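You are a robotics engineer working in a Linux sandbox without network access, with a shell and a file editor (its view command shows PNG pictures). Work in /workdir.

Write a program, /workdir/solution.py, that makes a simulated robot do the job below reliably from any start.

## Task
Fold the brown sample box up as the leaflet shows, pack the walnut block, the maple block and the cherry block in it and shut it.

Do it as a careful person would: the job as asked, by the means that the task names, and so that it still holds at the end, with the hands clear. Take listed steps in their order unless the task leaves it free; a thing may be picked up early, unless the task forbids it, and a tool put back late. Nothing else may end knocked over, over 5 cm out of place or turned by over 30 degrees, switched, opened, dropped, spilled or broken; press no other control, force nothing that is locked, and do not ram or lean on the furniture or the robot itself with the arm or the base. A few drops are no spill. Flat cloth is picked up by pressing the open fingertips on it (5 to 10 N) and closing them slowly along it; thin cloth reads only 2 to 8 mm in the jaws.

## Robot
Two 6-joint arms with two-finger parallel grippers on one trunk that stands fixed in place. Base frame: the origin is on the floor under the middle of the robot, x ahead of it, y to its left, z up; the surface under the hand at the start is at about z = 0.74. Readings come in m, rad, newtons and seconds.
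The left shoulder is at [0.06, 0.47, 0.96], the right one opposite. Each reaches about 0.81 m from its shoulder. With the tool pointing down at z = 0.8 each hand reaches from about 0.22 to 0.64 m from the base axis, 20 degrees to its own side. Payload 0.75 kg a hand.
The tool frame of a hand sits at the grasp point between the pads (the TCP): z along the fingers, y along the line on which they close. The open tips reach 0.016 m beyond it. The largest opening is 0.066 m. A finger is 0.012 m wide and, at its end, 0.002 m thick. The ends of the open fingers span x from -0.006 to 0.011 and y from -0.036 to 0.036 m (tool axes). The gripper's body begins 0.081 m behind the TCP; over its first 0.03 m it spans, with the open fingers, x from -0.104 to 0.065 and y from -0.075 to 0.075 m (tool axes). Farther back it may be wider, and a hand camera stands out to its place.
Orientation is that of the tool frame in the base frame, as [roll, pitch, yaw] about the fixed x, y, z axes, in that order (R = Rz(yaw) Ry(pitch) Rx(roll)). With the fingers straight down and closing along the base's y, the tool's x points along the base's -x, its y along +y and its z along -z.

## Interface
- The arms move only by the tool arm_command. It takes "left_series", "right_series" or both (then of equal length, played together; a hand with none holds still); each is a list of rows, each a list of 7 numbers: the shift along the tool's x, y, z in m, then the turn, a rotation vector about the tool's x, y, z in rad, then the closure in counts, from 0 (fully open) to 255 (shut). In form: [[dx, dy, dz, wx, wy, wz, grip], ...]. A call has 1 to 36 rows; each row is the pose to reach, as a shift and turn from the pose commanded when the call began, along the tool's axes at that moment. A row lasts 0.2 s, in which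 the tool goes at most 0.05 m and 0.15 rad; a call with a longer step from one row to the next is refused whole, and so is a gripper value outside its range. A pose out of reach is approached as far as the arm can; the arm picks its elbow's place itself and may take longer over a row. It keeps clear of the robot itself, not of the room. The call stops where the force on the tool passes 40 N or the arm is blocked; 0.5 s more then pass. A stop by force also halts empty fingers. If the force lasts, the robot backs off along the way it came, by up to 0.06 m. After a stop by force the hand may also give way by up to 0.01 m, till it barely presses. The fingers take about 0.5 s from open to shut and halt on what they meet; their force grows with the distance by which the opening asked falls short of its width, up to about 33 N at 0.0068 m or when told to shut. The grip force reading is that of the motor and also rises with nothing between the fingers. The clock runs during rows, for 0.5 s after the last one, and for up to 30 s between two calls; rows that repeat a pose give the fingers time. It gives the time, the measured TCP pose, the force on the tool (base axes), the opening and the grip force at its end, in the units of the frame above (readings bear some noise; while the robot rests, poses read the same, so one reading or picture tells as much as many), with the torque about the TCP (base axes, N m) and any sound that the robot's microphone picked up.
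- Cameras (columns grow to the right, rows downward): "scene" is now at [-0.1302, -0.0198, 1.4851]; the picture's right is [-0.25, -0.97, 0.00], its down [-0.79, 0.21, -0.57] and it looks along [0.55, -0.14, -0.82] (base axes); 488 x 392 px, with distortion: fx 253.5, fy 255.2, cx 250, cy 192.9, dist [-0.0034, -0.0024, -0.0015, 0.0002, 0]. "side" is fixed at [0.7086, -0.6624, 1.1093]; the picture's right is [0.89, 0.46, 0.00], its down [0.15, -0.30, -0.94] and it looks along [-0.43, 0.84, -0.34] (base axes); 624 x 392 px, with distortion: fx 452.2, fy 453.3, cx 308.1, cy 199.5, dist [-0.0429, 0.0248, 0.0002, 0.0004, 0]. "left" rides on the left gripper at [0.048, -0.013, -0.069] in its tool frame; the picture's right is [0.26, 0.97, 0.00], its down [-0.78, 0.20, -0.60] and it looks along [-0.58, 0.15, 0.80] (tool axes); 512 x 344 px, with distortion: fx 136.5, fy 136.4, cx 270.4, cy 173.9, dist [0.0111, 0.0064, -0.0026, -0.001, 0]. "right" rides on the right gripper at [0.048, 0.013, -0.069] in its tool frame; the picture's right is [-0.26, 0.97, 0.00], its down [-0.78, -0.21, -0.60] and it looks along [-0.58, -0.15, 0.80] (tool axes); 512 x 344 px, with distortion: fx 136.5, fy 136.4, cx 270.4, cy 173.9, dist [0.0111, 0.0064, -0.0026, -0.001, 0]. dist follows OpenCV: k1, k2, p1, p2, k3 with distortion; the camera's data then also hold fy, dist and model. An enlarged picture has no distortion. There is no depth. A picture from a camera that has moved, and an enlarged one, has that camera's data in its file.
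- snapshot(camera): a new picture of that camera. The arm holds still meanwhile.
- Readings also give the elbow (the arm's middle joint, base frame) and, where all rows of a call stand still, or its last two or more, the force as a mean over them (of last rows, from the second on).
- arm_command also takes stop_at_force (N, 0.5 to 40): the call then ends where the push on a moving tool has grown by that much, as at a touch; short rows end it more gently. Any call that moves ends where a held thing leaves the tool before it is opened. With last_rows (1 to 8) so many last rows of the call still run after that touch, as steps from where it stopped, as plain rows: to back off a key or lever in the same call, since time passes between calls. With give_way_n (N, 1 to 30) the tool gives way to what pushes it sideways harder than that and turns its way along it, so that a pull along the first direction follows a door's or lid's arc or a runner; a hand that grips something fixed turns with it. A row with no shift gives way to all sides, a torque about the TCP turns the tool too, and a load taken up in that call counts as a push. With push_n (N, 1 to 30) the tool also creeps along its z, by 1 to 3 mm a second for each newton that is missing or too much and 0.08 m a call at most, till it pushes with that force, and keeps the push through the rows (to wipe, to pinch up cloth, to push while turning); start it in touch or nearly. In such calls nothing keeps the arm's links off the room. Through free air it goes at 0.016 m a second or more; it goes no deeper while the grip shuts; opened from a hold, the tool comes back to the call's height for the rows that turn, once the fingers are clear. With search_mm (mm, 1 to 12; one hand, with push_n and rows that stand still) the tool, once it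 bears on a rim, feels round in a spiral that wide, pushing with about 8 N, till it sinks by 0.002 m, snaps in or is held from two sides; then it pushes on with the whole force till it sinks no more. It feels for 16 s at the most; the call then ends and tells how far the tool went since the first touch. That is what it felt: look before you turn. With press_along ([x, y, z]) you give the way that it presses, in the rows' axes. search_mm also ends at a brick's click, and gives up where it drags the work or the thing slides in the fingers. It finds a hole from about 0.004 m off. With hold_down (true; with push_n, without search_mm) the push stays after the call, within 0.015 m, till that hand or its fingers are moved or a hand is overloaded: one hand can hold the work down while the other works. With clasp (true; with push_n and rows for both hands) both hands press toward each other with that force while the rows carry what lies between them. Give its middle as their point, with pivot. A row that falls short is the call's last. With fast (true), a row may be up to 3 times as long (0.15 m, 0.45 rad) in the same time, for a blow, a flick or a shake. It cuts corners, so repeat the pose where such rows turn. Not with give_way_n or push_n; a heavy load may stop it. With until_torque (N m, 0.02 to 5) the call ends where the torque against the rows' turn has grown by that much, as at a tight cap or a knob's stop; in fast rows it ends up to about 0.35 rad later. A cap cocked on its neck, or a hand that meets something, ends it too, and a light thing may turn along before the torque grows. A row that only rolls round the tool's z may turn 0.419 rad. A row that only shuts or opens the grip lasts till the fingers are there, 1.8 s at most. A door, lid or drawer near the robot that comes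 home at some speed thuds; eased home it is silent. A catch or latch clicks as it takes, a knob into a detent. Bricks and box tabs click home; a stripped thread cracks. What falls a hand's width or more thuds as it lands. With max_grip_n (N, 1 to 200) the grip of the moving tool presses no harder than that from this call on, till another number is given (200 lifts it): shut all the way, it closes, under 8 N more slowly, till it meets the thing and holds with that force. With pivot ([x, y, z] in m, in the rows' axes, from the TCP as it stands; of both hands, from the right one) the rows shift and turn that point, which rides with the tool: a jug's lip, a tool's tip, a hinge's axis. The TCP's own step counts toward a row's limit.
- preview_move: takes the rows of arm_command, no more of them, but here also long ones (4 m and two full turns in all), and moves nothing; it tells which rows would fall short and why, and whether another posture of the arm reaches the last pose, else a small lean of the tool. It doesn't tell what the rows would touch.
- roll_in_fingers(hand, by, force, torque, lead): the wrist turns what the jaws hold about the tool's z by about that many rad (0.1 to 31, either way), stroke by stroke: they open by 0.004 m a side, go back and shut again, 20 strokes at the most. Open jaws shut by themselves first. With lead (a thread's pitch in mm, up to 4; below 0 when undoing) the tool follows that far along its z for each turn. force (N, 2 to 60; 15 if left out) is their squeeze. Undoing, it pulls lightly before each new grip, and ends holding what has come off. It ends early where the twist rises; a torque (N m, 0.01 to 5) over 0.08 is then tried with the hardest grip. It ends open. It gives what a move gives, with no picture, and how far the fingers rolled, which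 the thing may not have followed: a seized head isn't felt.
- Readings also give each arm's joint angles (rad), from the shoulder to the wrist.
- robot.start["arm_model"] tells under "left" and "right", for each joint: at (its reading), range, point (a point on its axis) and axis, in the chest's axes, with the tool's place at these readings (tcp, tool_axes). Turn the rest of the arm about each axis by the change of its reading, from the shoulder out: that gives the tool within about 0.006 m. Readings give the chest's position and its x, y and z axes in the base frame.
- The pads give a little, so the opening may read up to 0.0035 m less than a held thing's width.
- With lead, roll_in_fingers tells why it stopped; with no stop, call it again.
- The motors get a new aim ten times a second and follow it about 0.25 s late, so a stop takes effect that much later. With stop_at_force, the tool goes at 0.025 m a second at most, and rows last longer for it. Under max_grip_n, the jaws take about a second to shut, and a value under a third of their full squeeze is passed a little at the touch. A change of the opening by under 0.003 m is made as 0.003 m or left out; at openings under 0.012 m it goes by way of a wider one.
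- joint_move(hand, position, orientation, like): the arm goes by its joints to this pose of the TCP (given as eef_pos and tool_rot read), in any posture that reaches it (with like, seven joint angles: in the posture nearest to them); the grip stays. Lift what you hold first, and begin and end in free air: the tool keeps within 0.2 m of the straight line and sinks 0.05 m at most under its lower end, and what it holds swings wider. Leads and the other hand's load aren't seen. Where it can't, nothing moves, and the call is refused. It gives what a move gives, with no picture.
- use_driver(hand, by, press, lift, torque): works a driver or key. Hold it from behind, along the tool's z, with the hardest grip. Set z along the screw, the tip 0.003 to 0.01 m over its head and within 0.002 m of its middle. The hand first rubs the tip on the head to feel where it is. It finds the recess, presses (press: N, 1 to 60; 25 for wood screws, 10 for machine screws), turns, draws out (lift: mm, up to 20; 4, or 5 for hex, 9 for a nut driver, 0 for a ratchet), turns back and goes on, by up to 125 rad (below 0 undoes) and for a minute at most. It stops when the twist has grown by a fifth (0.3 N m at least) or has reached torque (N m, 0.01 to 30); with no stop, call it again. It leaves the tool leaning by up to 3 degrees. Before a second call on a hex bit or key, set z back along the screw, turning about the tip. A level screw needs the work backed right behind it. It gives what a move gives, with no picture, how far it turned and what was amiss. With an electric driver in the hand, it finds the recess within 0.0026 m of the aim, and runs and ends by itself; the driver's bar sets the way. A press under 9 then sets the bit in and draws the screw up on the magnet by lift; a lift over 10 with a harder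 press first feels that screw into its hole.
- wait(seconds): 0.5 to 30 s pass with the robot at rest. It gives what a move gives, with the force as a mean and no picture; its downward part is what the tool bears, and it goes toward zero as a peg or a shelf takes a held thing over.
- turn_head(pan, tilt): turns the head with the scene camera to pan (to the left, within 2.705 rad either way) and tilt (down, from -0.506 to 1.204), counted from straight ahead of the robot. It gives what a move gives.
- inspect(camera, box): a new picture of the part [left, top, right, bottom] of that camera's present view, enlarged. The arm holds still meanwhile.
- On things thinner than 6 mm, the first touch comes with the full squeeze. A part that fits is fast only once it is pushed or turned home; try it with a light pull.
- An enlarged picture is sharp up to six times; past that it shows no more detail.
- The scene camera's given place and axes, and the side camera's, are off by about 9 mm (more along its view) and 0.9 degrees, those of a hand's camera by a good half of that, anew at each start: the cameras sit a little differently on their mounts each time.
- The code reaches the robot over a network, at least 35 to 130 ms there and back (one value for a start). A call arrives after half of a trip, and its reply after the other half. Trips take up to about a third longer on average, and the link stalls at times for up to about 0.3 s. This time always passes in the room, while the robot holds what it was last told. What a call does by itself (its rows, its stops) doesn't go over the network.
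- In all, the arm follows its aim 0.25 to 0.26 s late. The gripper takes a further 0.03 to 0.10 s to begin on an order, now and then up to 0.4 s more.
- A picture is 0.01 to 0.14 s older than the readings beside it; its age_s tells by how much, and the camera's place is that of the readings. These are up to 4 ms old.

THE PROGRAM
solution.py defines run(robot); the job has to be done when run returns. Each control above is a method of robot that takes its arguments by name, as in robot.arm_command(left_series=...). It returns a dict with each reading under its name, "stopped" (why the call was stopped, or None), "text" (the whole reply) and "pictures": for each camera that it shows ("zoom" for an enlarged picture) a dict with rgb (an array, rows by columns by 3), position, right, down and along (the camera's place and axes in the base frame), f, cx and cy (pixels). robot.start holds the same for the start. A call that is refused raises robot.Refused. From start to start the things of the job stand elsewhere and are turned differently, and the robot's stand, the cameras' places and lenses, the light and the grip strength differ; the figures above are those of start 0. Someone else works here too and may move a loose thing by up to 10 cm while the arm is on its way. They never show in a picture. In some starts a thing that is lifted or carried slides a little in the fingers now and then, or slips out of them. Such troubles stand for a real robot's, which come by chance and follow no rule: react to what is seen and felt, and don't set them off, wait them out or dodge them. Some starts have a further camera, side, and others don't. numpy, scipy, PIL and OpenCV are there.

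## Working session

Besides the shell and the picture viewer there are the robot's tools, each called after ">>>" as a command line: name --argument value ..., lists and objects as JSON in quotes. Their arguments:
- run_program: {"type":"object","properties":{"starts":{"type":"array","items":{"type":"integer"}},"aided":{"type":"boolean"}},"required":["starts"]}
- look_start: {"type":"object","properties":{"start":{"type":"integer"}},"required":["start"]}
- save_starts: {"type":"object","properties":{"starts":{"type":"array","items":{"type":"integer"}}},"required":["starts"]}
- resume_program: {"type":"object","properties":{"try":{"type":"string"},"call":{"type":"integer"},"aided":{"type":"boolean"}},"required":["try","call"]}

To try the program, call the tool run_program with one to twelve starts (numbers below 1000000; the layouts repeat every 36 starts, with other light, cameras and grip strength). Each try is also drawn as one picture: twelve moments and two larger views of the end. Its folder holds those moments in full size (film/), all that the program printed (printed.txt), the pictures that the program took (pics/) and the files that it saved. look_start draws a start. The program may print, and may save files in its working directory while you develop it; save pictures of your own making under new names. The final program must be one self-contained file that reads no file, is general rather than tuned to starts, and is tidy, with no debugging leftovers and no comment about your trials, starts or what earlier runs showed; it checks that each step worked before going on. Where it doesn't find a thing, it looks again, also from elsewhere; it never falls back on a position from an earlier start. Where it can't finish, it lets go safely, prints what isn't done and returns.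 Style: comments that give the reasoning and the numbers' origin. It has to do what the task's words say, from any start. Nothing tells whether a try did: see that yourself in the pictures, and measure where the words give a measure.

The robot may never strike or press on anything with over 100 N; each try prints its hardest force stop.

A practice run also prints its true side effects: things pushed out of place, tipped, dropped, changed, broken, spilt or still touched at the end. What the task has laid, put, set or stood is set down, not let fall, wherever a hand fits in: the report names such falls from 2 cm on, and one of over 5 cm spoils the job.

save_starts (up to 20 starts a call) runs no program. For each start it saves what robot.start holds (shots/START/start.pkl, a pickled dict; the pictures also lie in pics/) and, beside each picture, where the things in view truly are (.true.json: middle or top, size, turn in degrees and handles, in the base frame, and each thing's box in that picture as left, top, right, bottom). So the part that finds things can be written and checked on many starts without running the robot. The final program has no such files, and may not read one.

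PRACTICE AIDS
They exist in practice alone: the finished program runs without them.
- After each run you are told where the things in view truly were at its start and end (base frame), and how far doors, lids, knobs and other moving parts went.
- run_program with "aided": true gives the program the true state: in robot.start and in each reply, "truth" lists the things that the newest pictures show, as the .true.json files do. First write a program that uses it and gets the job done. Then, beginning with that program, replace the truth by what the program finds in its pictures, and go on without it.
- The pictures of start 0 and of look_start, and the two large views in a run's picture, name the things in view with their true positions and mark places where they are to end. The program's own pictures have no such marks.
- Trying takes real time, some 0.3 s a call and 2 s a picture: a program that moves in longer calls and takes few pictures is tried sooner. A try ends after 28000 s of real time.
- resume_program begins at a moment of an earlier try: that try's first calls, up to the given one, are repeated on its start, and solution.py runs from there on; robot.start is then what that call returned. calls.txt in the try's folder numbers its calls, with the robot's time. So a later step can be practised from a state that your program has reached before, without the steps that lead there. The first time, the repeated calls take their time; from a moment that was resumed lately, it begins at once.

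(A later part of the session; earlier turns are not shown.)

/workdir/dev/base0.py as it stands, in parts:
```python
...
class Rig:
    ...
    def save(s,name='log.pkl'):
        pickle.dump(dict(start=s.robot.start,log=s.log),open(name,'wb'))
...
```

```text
truly, at the end (base frame, m): brown sample box middle [0.39, -0.046, 0.741], turned 1.0 degrees; walnut block middle [0.39, 0.011, 0.752], turned 0.0 degrees; brown sample box inside top [0.39, -0.044, 0.743], turned 1.0 degrees; maple block middle [0.392, -0.033, 0.752], turned 1.0 degrees; cherry block middle [0.389, -0.079, 0.752], turned -179.0 degrees; brown sample box wall top middle [0.391, -0.124, 0.787], turned to 89.4 degrees (shut 90.0, open 0.0); brown sample box left front ear middle [0.338, -0.125, 0.763], turned to 89.6 degrees (shut 90.0, open 0.0); brown sample box front wall middle [0.391, -0.128, 0.764], turned to 89.4 degrees (shut 90.0, open 0.0); brown sample box inner wall middle [0.391, -0.121, 0.764], turned to 89.7 degrees (shut 90.0, open 0.0); brown sample box lid flap middle [0.391, -0.116, 0.767], turned to 86.6 degrees (shut 90.0, open 0.0); brown sample box right front ear middle [0.443, -0.124, 0.763], turned to 89.6 degrees (shut 90.0, open 0.0); brown sample box lid middle [0.39, -0.039, 0.786], turned to 93.0 degrees (shut 90.0, open 0.0); brown sample box left side middle [0.309, -0.047, 0.764], turned to 91.7 degrees (shut 90.0, open 0.0); brown sample box left lid wing middle [0.315, -0.042, 0.769], turned to 98.7 degrees (shut 90.0, open 0.0); brown sample box back wall middle [0.389, 0.037, 0.764], turned to 87.4 degrees (shut 90.0, open 0.0); brown sample box left back ear middle [0.334, 0.031, 0.763], turned to 91.8 degrees (shut 90.0, open 0.0)
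truly, parts that move: brown sample box lid turns from 90 (shut) to 0 (open) degrees: 0 at the start, -0.6 to 93 on the way, 93 at the end; brown sample box back wall turns from 90 (shut) to 0 (open) degrees: -0 at the start, -1.6 to 90.6 on the way, 87.4 at the end; brown sample box left lid wing turns from 90 (shut) to 0 (open) degrees: 0 at the start, 0 to 165.8 on the way, 98.7 at the end; brown sample box left back ear turns from 90 (shut) to 0 (open) degrees: 0 at the start, -50.4 to 162.2 on the way, 91.8 at the end; brown sample box right lid wing turns from 90 (shut) to 0 (open) degrees: 0 at the start, 0 to 164.1 on the way, 96.5 at the end; brown sample box lid flap turns from 90 (shut) to 0 (open) degrees: 0 at the start, 0 to 130.2 on the way, 86.6 at the end; brown sample box right back ear turns from 90 (shut) to 0 (open) degrees: 0 at the start, -27.9 to 164.5 on the way, 92.1 at the end; brown sample box front wall turns from 90 (shut) to 0 (open) degrees: -0 at the start, -0 to 90.6 on the way, 89.4 at the end
The box is folded, packed and shut.

start 170: the program ran to its end; ended at 1353 s after 601 calls; force stops 0; side effects: none; picture: runs/074_start170/film.png
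truly, at the start (base frame, m): brown sample box middle [0.36, -0.027, 0.741], turned 4.0 degrees; walnut block middle [0.581, 0.15, 0.749], turned 135.0 degrees; brown sample box inside top [0.36, -0.025, 0.743], turned 4.0 degrees; maple block middle [0.56, -0.002, 0.749], turned -55.0 degrees; cherry block middle [0.575, -0.13, 0.749], turned -24.0 degrees; brown sample box inner wall middle [0.37, -0.182, 0.741], turned to 0.0 degrees (shut 90.0, open 0.0); brown sample box wall top middle [0.368, -0.157, 0.741], turned to -0.0 degrees (shut 90.0, open 0.0); brown sample box front wall middle [0.367, -0.131, 0.741], turned to -0.0 degrees (shut 90.0, open 0.0); brown sample box right front ear middle [0.471, -0.127, 0.741], turned to -0.0 degrees (shut 90.0, open 0.0); brown sample box left front ear middle [0.263, -0.14, 0.741], turned to -0.0 degrees (shut 90.0, open 0.0); brown sample box lid middle [0.347, 0.176, 0.741], turned to 0.0 degrees (shut 90.0, open 0.0); brown sample box back wall middle [0.353, 0.077, 0.741], turned to -0.0 degrees (shut 90.0, open 0.0); brown sample box left lid wing middle [0.253, 0.173, 0.741], turned to 0.0 degrees (shut 90.0, open 0.0); brown sample box left back ear middle [0.25, 0.07, 0.741], turned to 0.0 degrees (shut 90.0, open 0.0); brown sample box right lid wing middle [0.441, 0.185, 0.741], turned to 0.0 degrees (shut 90.0, open 0.0); brown sample box right back ear middle [0.457, 0.083, 0.741], turned to 0.0 degrees (shut 90.0, open 0.0)
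truly, at the end (base frame, m): brown sample box middle [0.394, -0.043, 0.741], turned -1.0 degrees; walnut block middle [0.394, 0.013, 0.752], turned 178.0 degrees; brown sample box inside top [0.394, -0.041, 0.743], turned -1.0 degrees; maple block middle [0.397, -0.03, 0.752], turned -1.0 degrees; cherry block middle [0.393, -0.077, 0.752], turned 179.0 degrees; brown sample box wall top middle [0.393, -0.122, 0.787], turned to 89.9 degrees (shut 90.0, open 0.0); brown sample box left front ear middle [0.341, -0.121, 0.763], turned to 89.6 degrees (shut 90.0, open 0.0); brown sample box front wall middle [0.393, -0.125, 0.764], turned to 89.4 degrees (shut 90.0, open 0.0); brown sample box inner wall middle [0.393, -0.118, 0.764], turned to 89.2 degrees (shut 90.0, open 0.0); brown sample box lid flap middle [0.393, -0.113, 0.767], turned to 86.5 degrees (shut 90.0, open 0.0); brown sample box right front ear middle [0.446, -0.122, 0.763], turned to 89.6 degrees (shut 90.0, open 0.0); brown sample box lid middle [0.395, -0.036, 0.786], turned to 93.1 degrees (shut 90.0, open 0.0); brown sample box left side middle [0.314, -0.042, 0.764], turned to 91.7 degrees (shut 90.0, open 0.0); brown sample box left lid wing middle [0.319, -0.038, 0.769], turned to 93.5 degrees (shut 90.0, open 0.0); brown sample box left back ear middle [0.34, 0.035, 0.763], turned to 91.9 degrees (shut 90.0, open 0.0); brown sample box back wall middle [0.396, 0.04, 0.764], turned to 87.4 degrees (shut 90.0, open 0.0)
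truly, parts that move: brown sample box inner wall turns from 90 (shut) to 0 (open) degrees: 0 at the start, 0 to 107.4 on the way, 89.2 at the end; brown sample box wall top turns from 90 (shut) to 0 (open) degrees: -0 at the start, -0 to 98.1 on the way, 89.9 at the end; brown sample box front wall turns from 90 (shut) to 0 (open) degrees: -0 at the start, -0 to 90.7 on the way, 89.4 at the end; brown sample box right front ear turns from 90 (shut) to 0 (open) degrees: -0 at the start, -25.7 to 162.6 on the way, 89.6 at the end; brown sample box left front ear turns from 90 (shut) to 0 (open) degrees: -0 at the start, -59.2 to 161.6 on the way, 89.6 at the end; brown sample box lid turns from 90 (shut) to 0 (open) degrees: 0 at the start, -0.6 to 93.1 on the way, 93.1 at the end; brown sample box back wall turns from 90 (shut) to 0 (open) degrees: -0 at the start, -1.8 to 90.6 on the way, 87.4 at the end; brown sample box left lid wing turns from 90 (shut) to 0 (open) degrees: 0 at the start, 0 to 158.9 on the way, 93.5 at the end
setback: the walnut block is not in the fingers
The box is folded, packed and shut.
```

```bash
cd /workdir && cmp solution.py dev/final_074.py && echo same && wc solution.py && ls -d runs/074* && ls runs/074_start143 runs/074_start143/film | head -40
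```

```text
same
  2080  13831 108673 solution.py
runs/074_start143
runs/074_start146
runs/074_start147
runs/074_start149
runs/074_start150
runs/074_start151
runs/074_start153
runs/074_start154
runs/074_start156
runs/074_start162
runs/074_start163
runs/074_start170
runs/074_start143:
calls.txt
film
film.png
pics
printed.txt
solution.py

runs/074_start143/film:
00_0s.png
01_38s.png
02_74s.png
03_138s.png
04_213s.png
05_302s.png
06_430s.png
07_644s.png
08_837s.png
09_1039s.png
10_1216s.png
11_1422s.png
```

```bash
cd /workdir && for d in runs/074_start*; do cmp $d/solution.py solution.py && echo "$d same; last: $(tail -n 2 $d/printed.txt | tr '\n' '|')"; done
python3 - <<'E'
import glob
from PIL import Image, ImageDraw
ds=sorted(glob.glob('runs/074_start*'))
W,H=480,380
m=Image.new('RGB',(W*4,H*3),'white')
for i,d in enumerate(ds):
    f=sorted(glob.glob(d+'/pics/*_zoom.png'))[-1]
    im=Image.open(f).convert('RGB'); print(f,im.size); im.thumbnail((W,H))
    m.paste(im,((i%4)*W,(i//4)*H))
    ImageDraw.Draw(m).text(((i%4)*W+4,(i//4)*H+4),d[-8:],fill='red')
m.save('m.png')
print(Image.open(ds[0]+'/film.png').size)
E
```

```text
runs/074_start143 same; last: setback: the maple block sits askew in the fingers|The box is folded, packed and shut.|
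runs/074_start146 same; last: The box is folded, packed and shut.|
runs/074_start147 same; last: setback: the maple block is not in the fingers|The box is folded, packed and shut.|
runs/074_start149 same; last: setback: stopped in row 1 (left hand): the force on the tool passed its limit at 40 N (the readings are from after the stop); the commanded pose is now the measured one|The box is folded, packed and shut.|
runs/074_start150 same; last: setback: the cherry block is not in the fingers|The box is folded, packed and shut.|
runs/074_start151 same; last: The box is folded, packed and shut.|
runs/074_start153 same; last: setback: the walnut block is not in the fingers|The box is folded, packed and shut.|
runs/074_start154 same; last: setback: the maple block sits askew in the fingers|The box is folded, packed and shut.|
runs/074_start156 same; last: The box is folded, packed and shut.|
runs/074_start162 same; last: setback: the walnut block is not in the fingers|The box is folded, packed and shut.|
runs/074_start163 same; last: The box is folded, packed and shut.|
runs/074_start170 same; last: setback: the walnut block is not in the fingers|The box is folded, packed and shut.|
runs/074_start143/pics/698_zoom.png (488, 392)
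runs/074_start146/pics/685_zoom.png (488, 392)
runs/074_start147/pics/645_zoom.png (488, 392)
runs/074_start149/pics/701_zoom.png (488, 392)
runs/074_start150/pics/666_zoom.png (488, 392)
runs/074_start151/pics/669_zoom.png (488, 392)
runs/074_start153/pics/670_zoom.png (488, 392)
runs/074_start154/pics/699_zoom.png (488, 392)
runs/074_start156/pics/650_zoom.png (488, 392)
runs/074_start162/pics/677_zoom.png (488, 392)
runs/074_start163/pics/677_zoom.png (488, 392)
runs/074_start170/pics/657_zoom.png (488, 392)
(1280, 1000)
```

View /workdir/m.png

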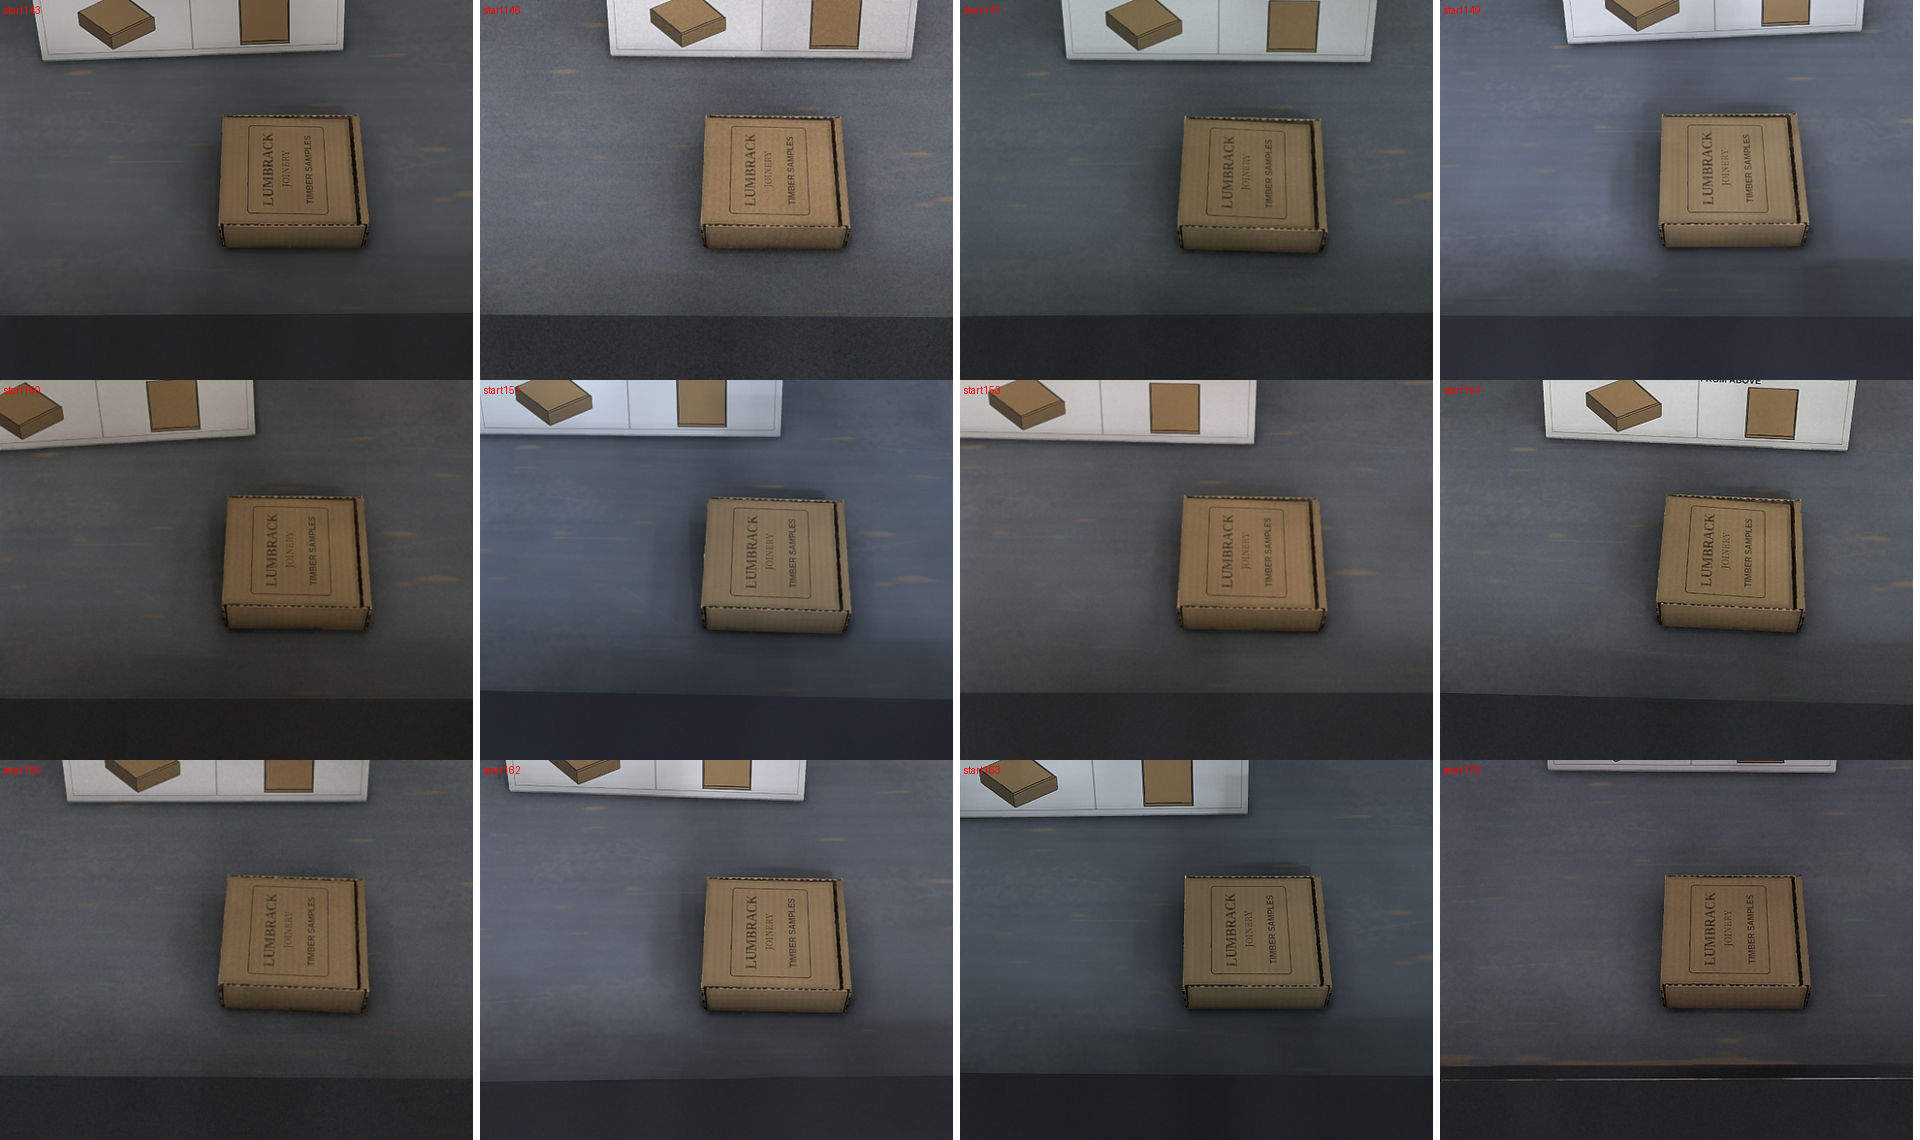

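```bash
cd /workdir && cat runs/074_start149/printed.txt; echo ----; grep -n -i -E "stop|limit" runs/074_start149/calls.txt | cut -c1-220 | tail -20; echo ----; tail -n 5 runs/074_start149/calls.txt | cut -c1-200; ls runs/074_start149/film; ls runs/074_start149/pics | tail -30
```

```text
setback: the cherry block is no longer where it was
setback: stopped in row 1 (left hand): the force on the tool passed its limit at 40 N (the readings are from after the stop); the commanded pose is now the measured one
The box is folded, packed and shut.
----
----
638 1408.7 s wait
639 1410.3 s arm_command
640 1412.2 s arm_command
641 1416.1 s arm_command
642 1416.2 s inspect
00_0s.png
01_39s.png
02_90s.png
03_135s.png
04_195s.png
05_306s.png
06_457s.png
07_719s.png
08_841s.png
09_997s.png
10_1227s.png
11_1416s.png
661_zoom.json
661_zoom.png
662_zoom.json
662_zoom.png
663_zoom.json
663_zoom.png
665_right.json
665_right.png
668_right.json
668_right.png
670_right.json
670_right.png
672_zoom.json
672_zoom.png
677_zoom.json
677_zoom.png
678_zoom.json
678_zoom.png
679_zoom.json
679_zoom.png
680_zoom.json
680_zoom.png
681_zoom.json
681_zoom.png
683_zoom.json
683_zoom.png
685_zoom.json
685_zoom.png
701_zoom.json
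701_zoom.png
```

View /workdir/runs/074_start149/film.png

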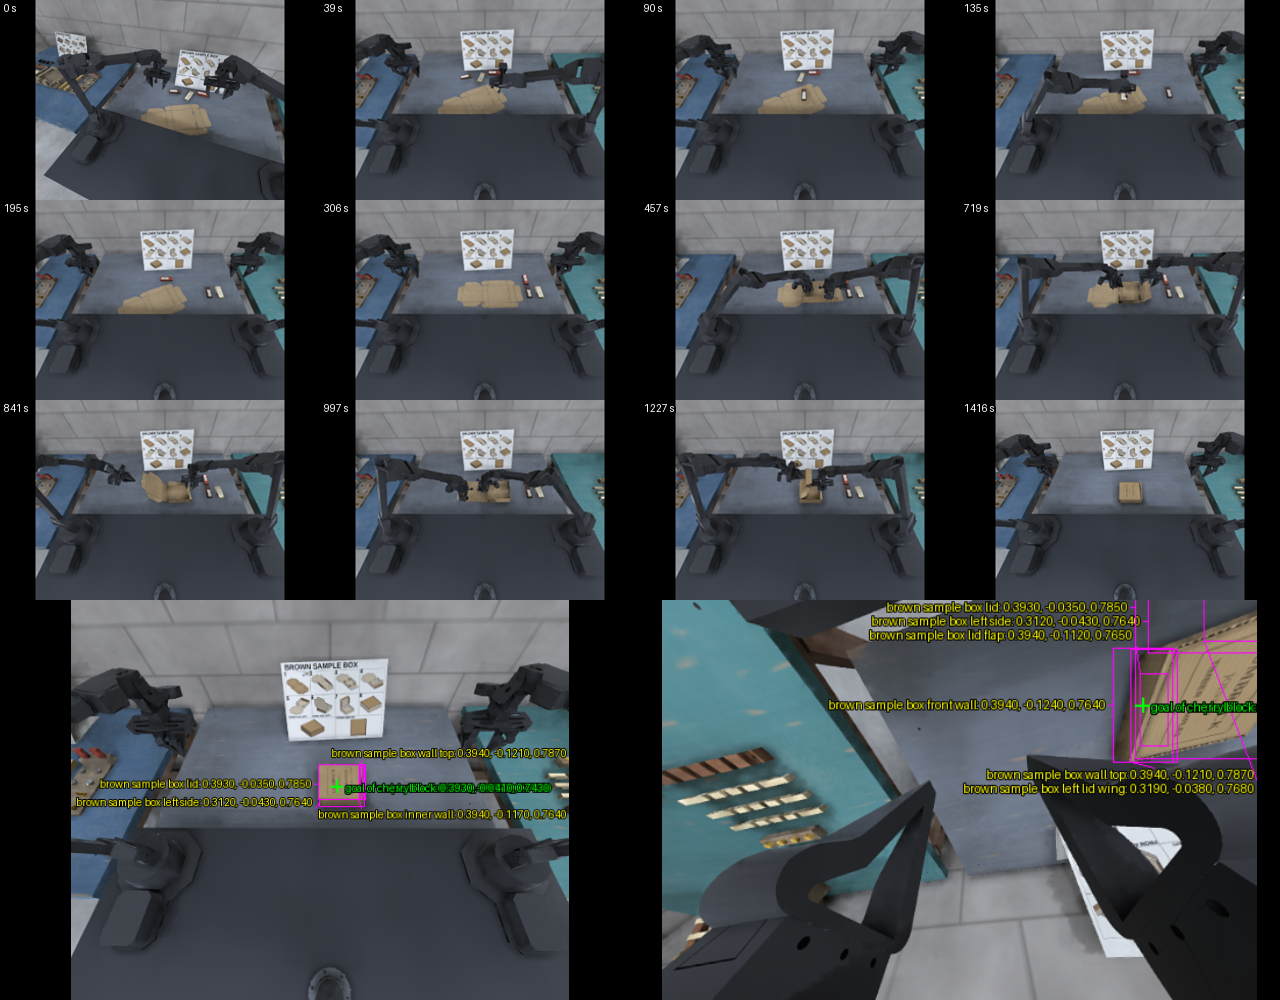

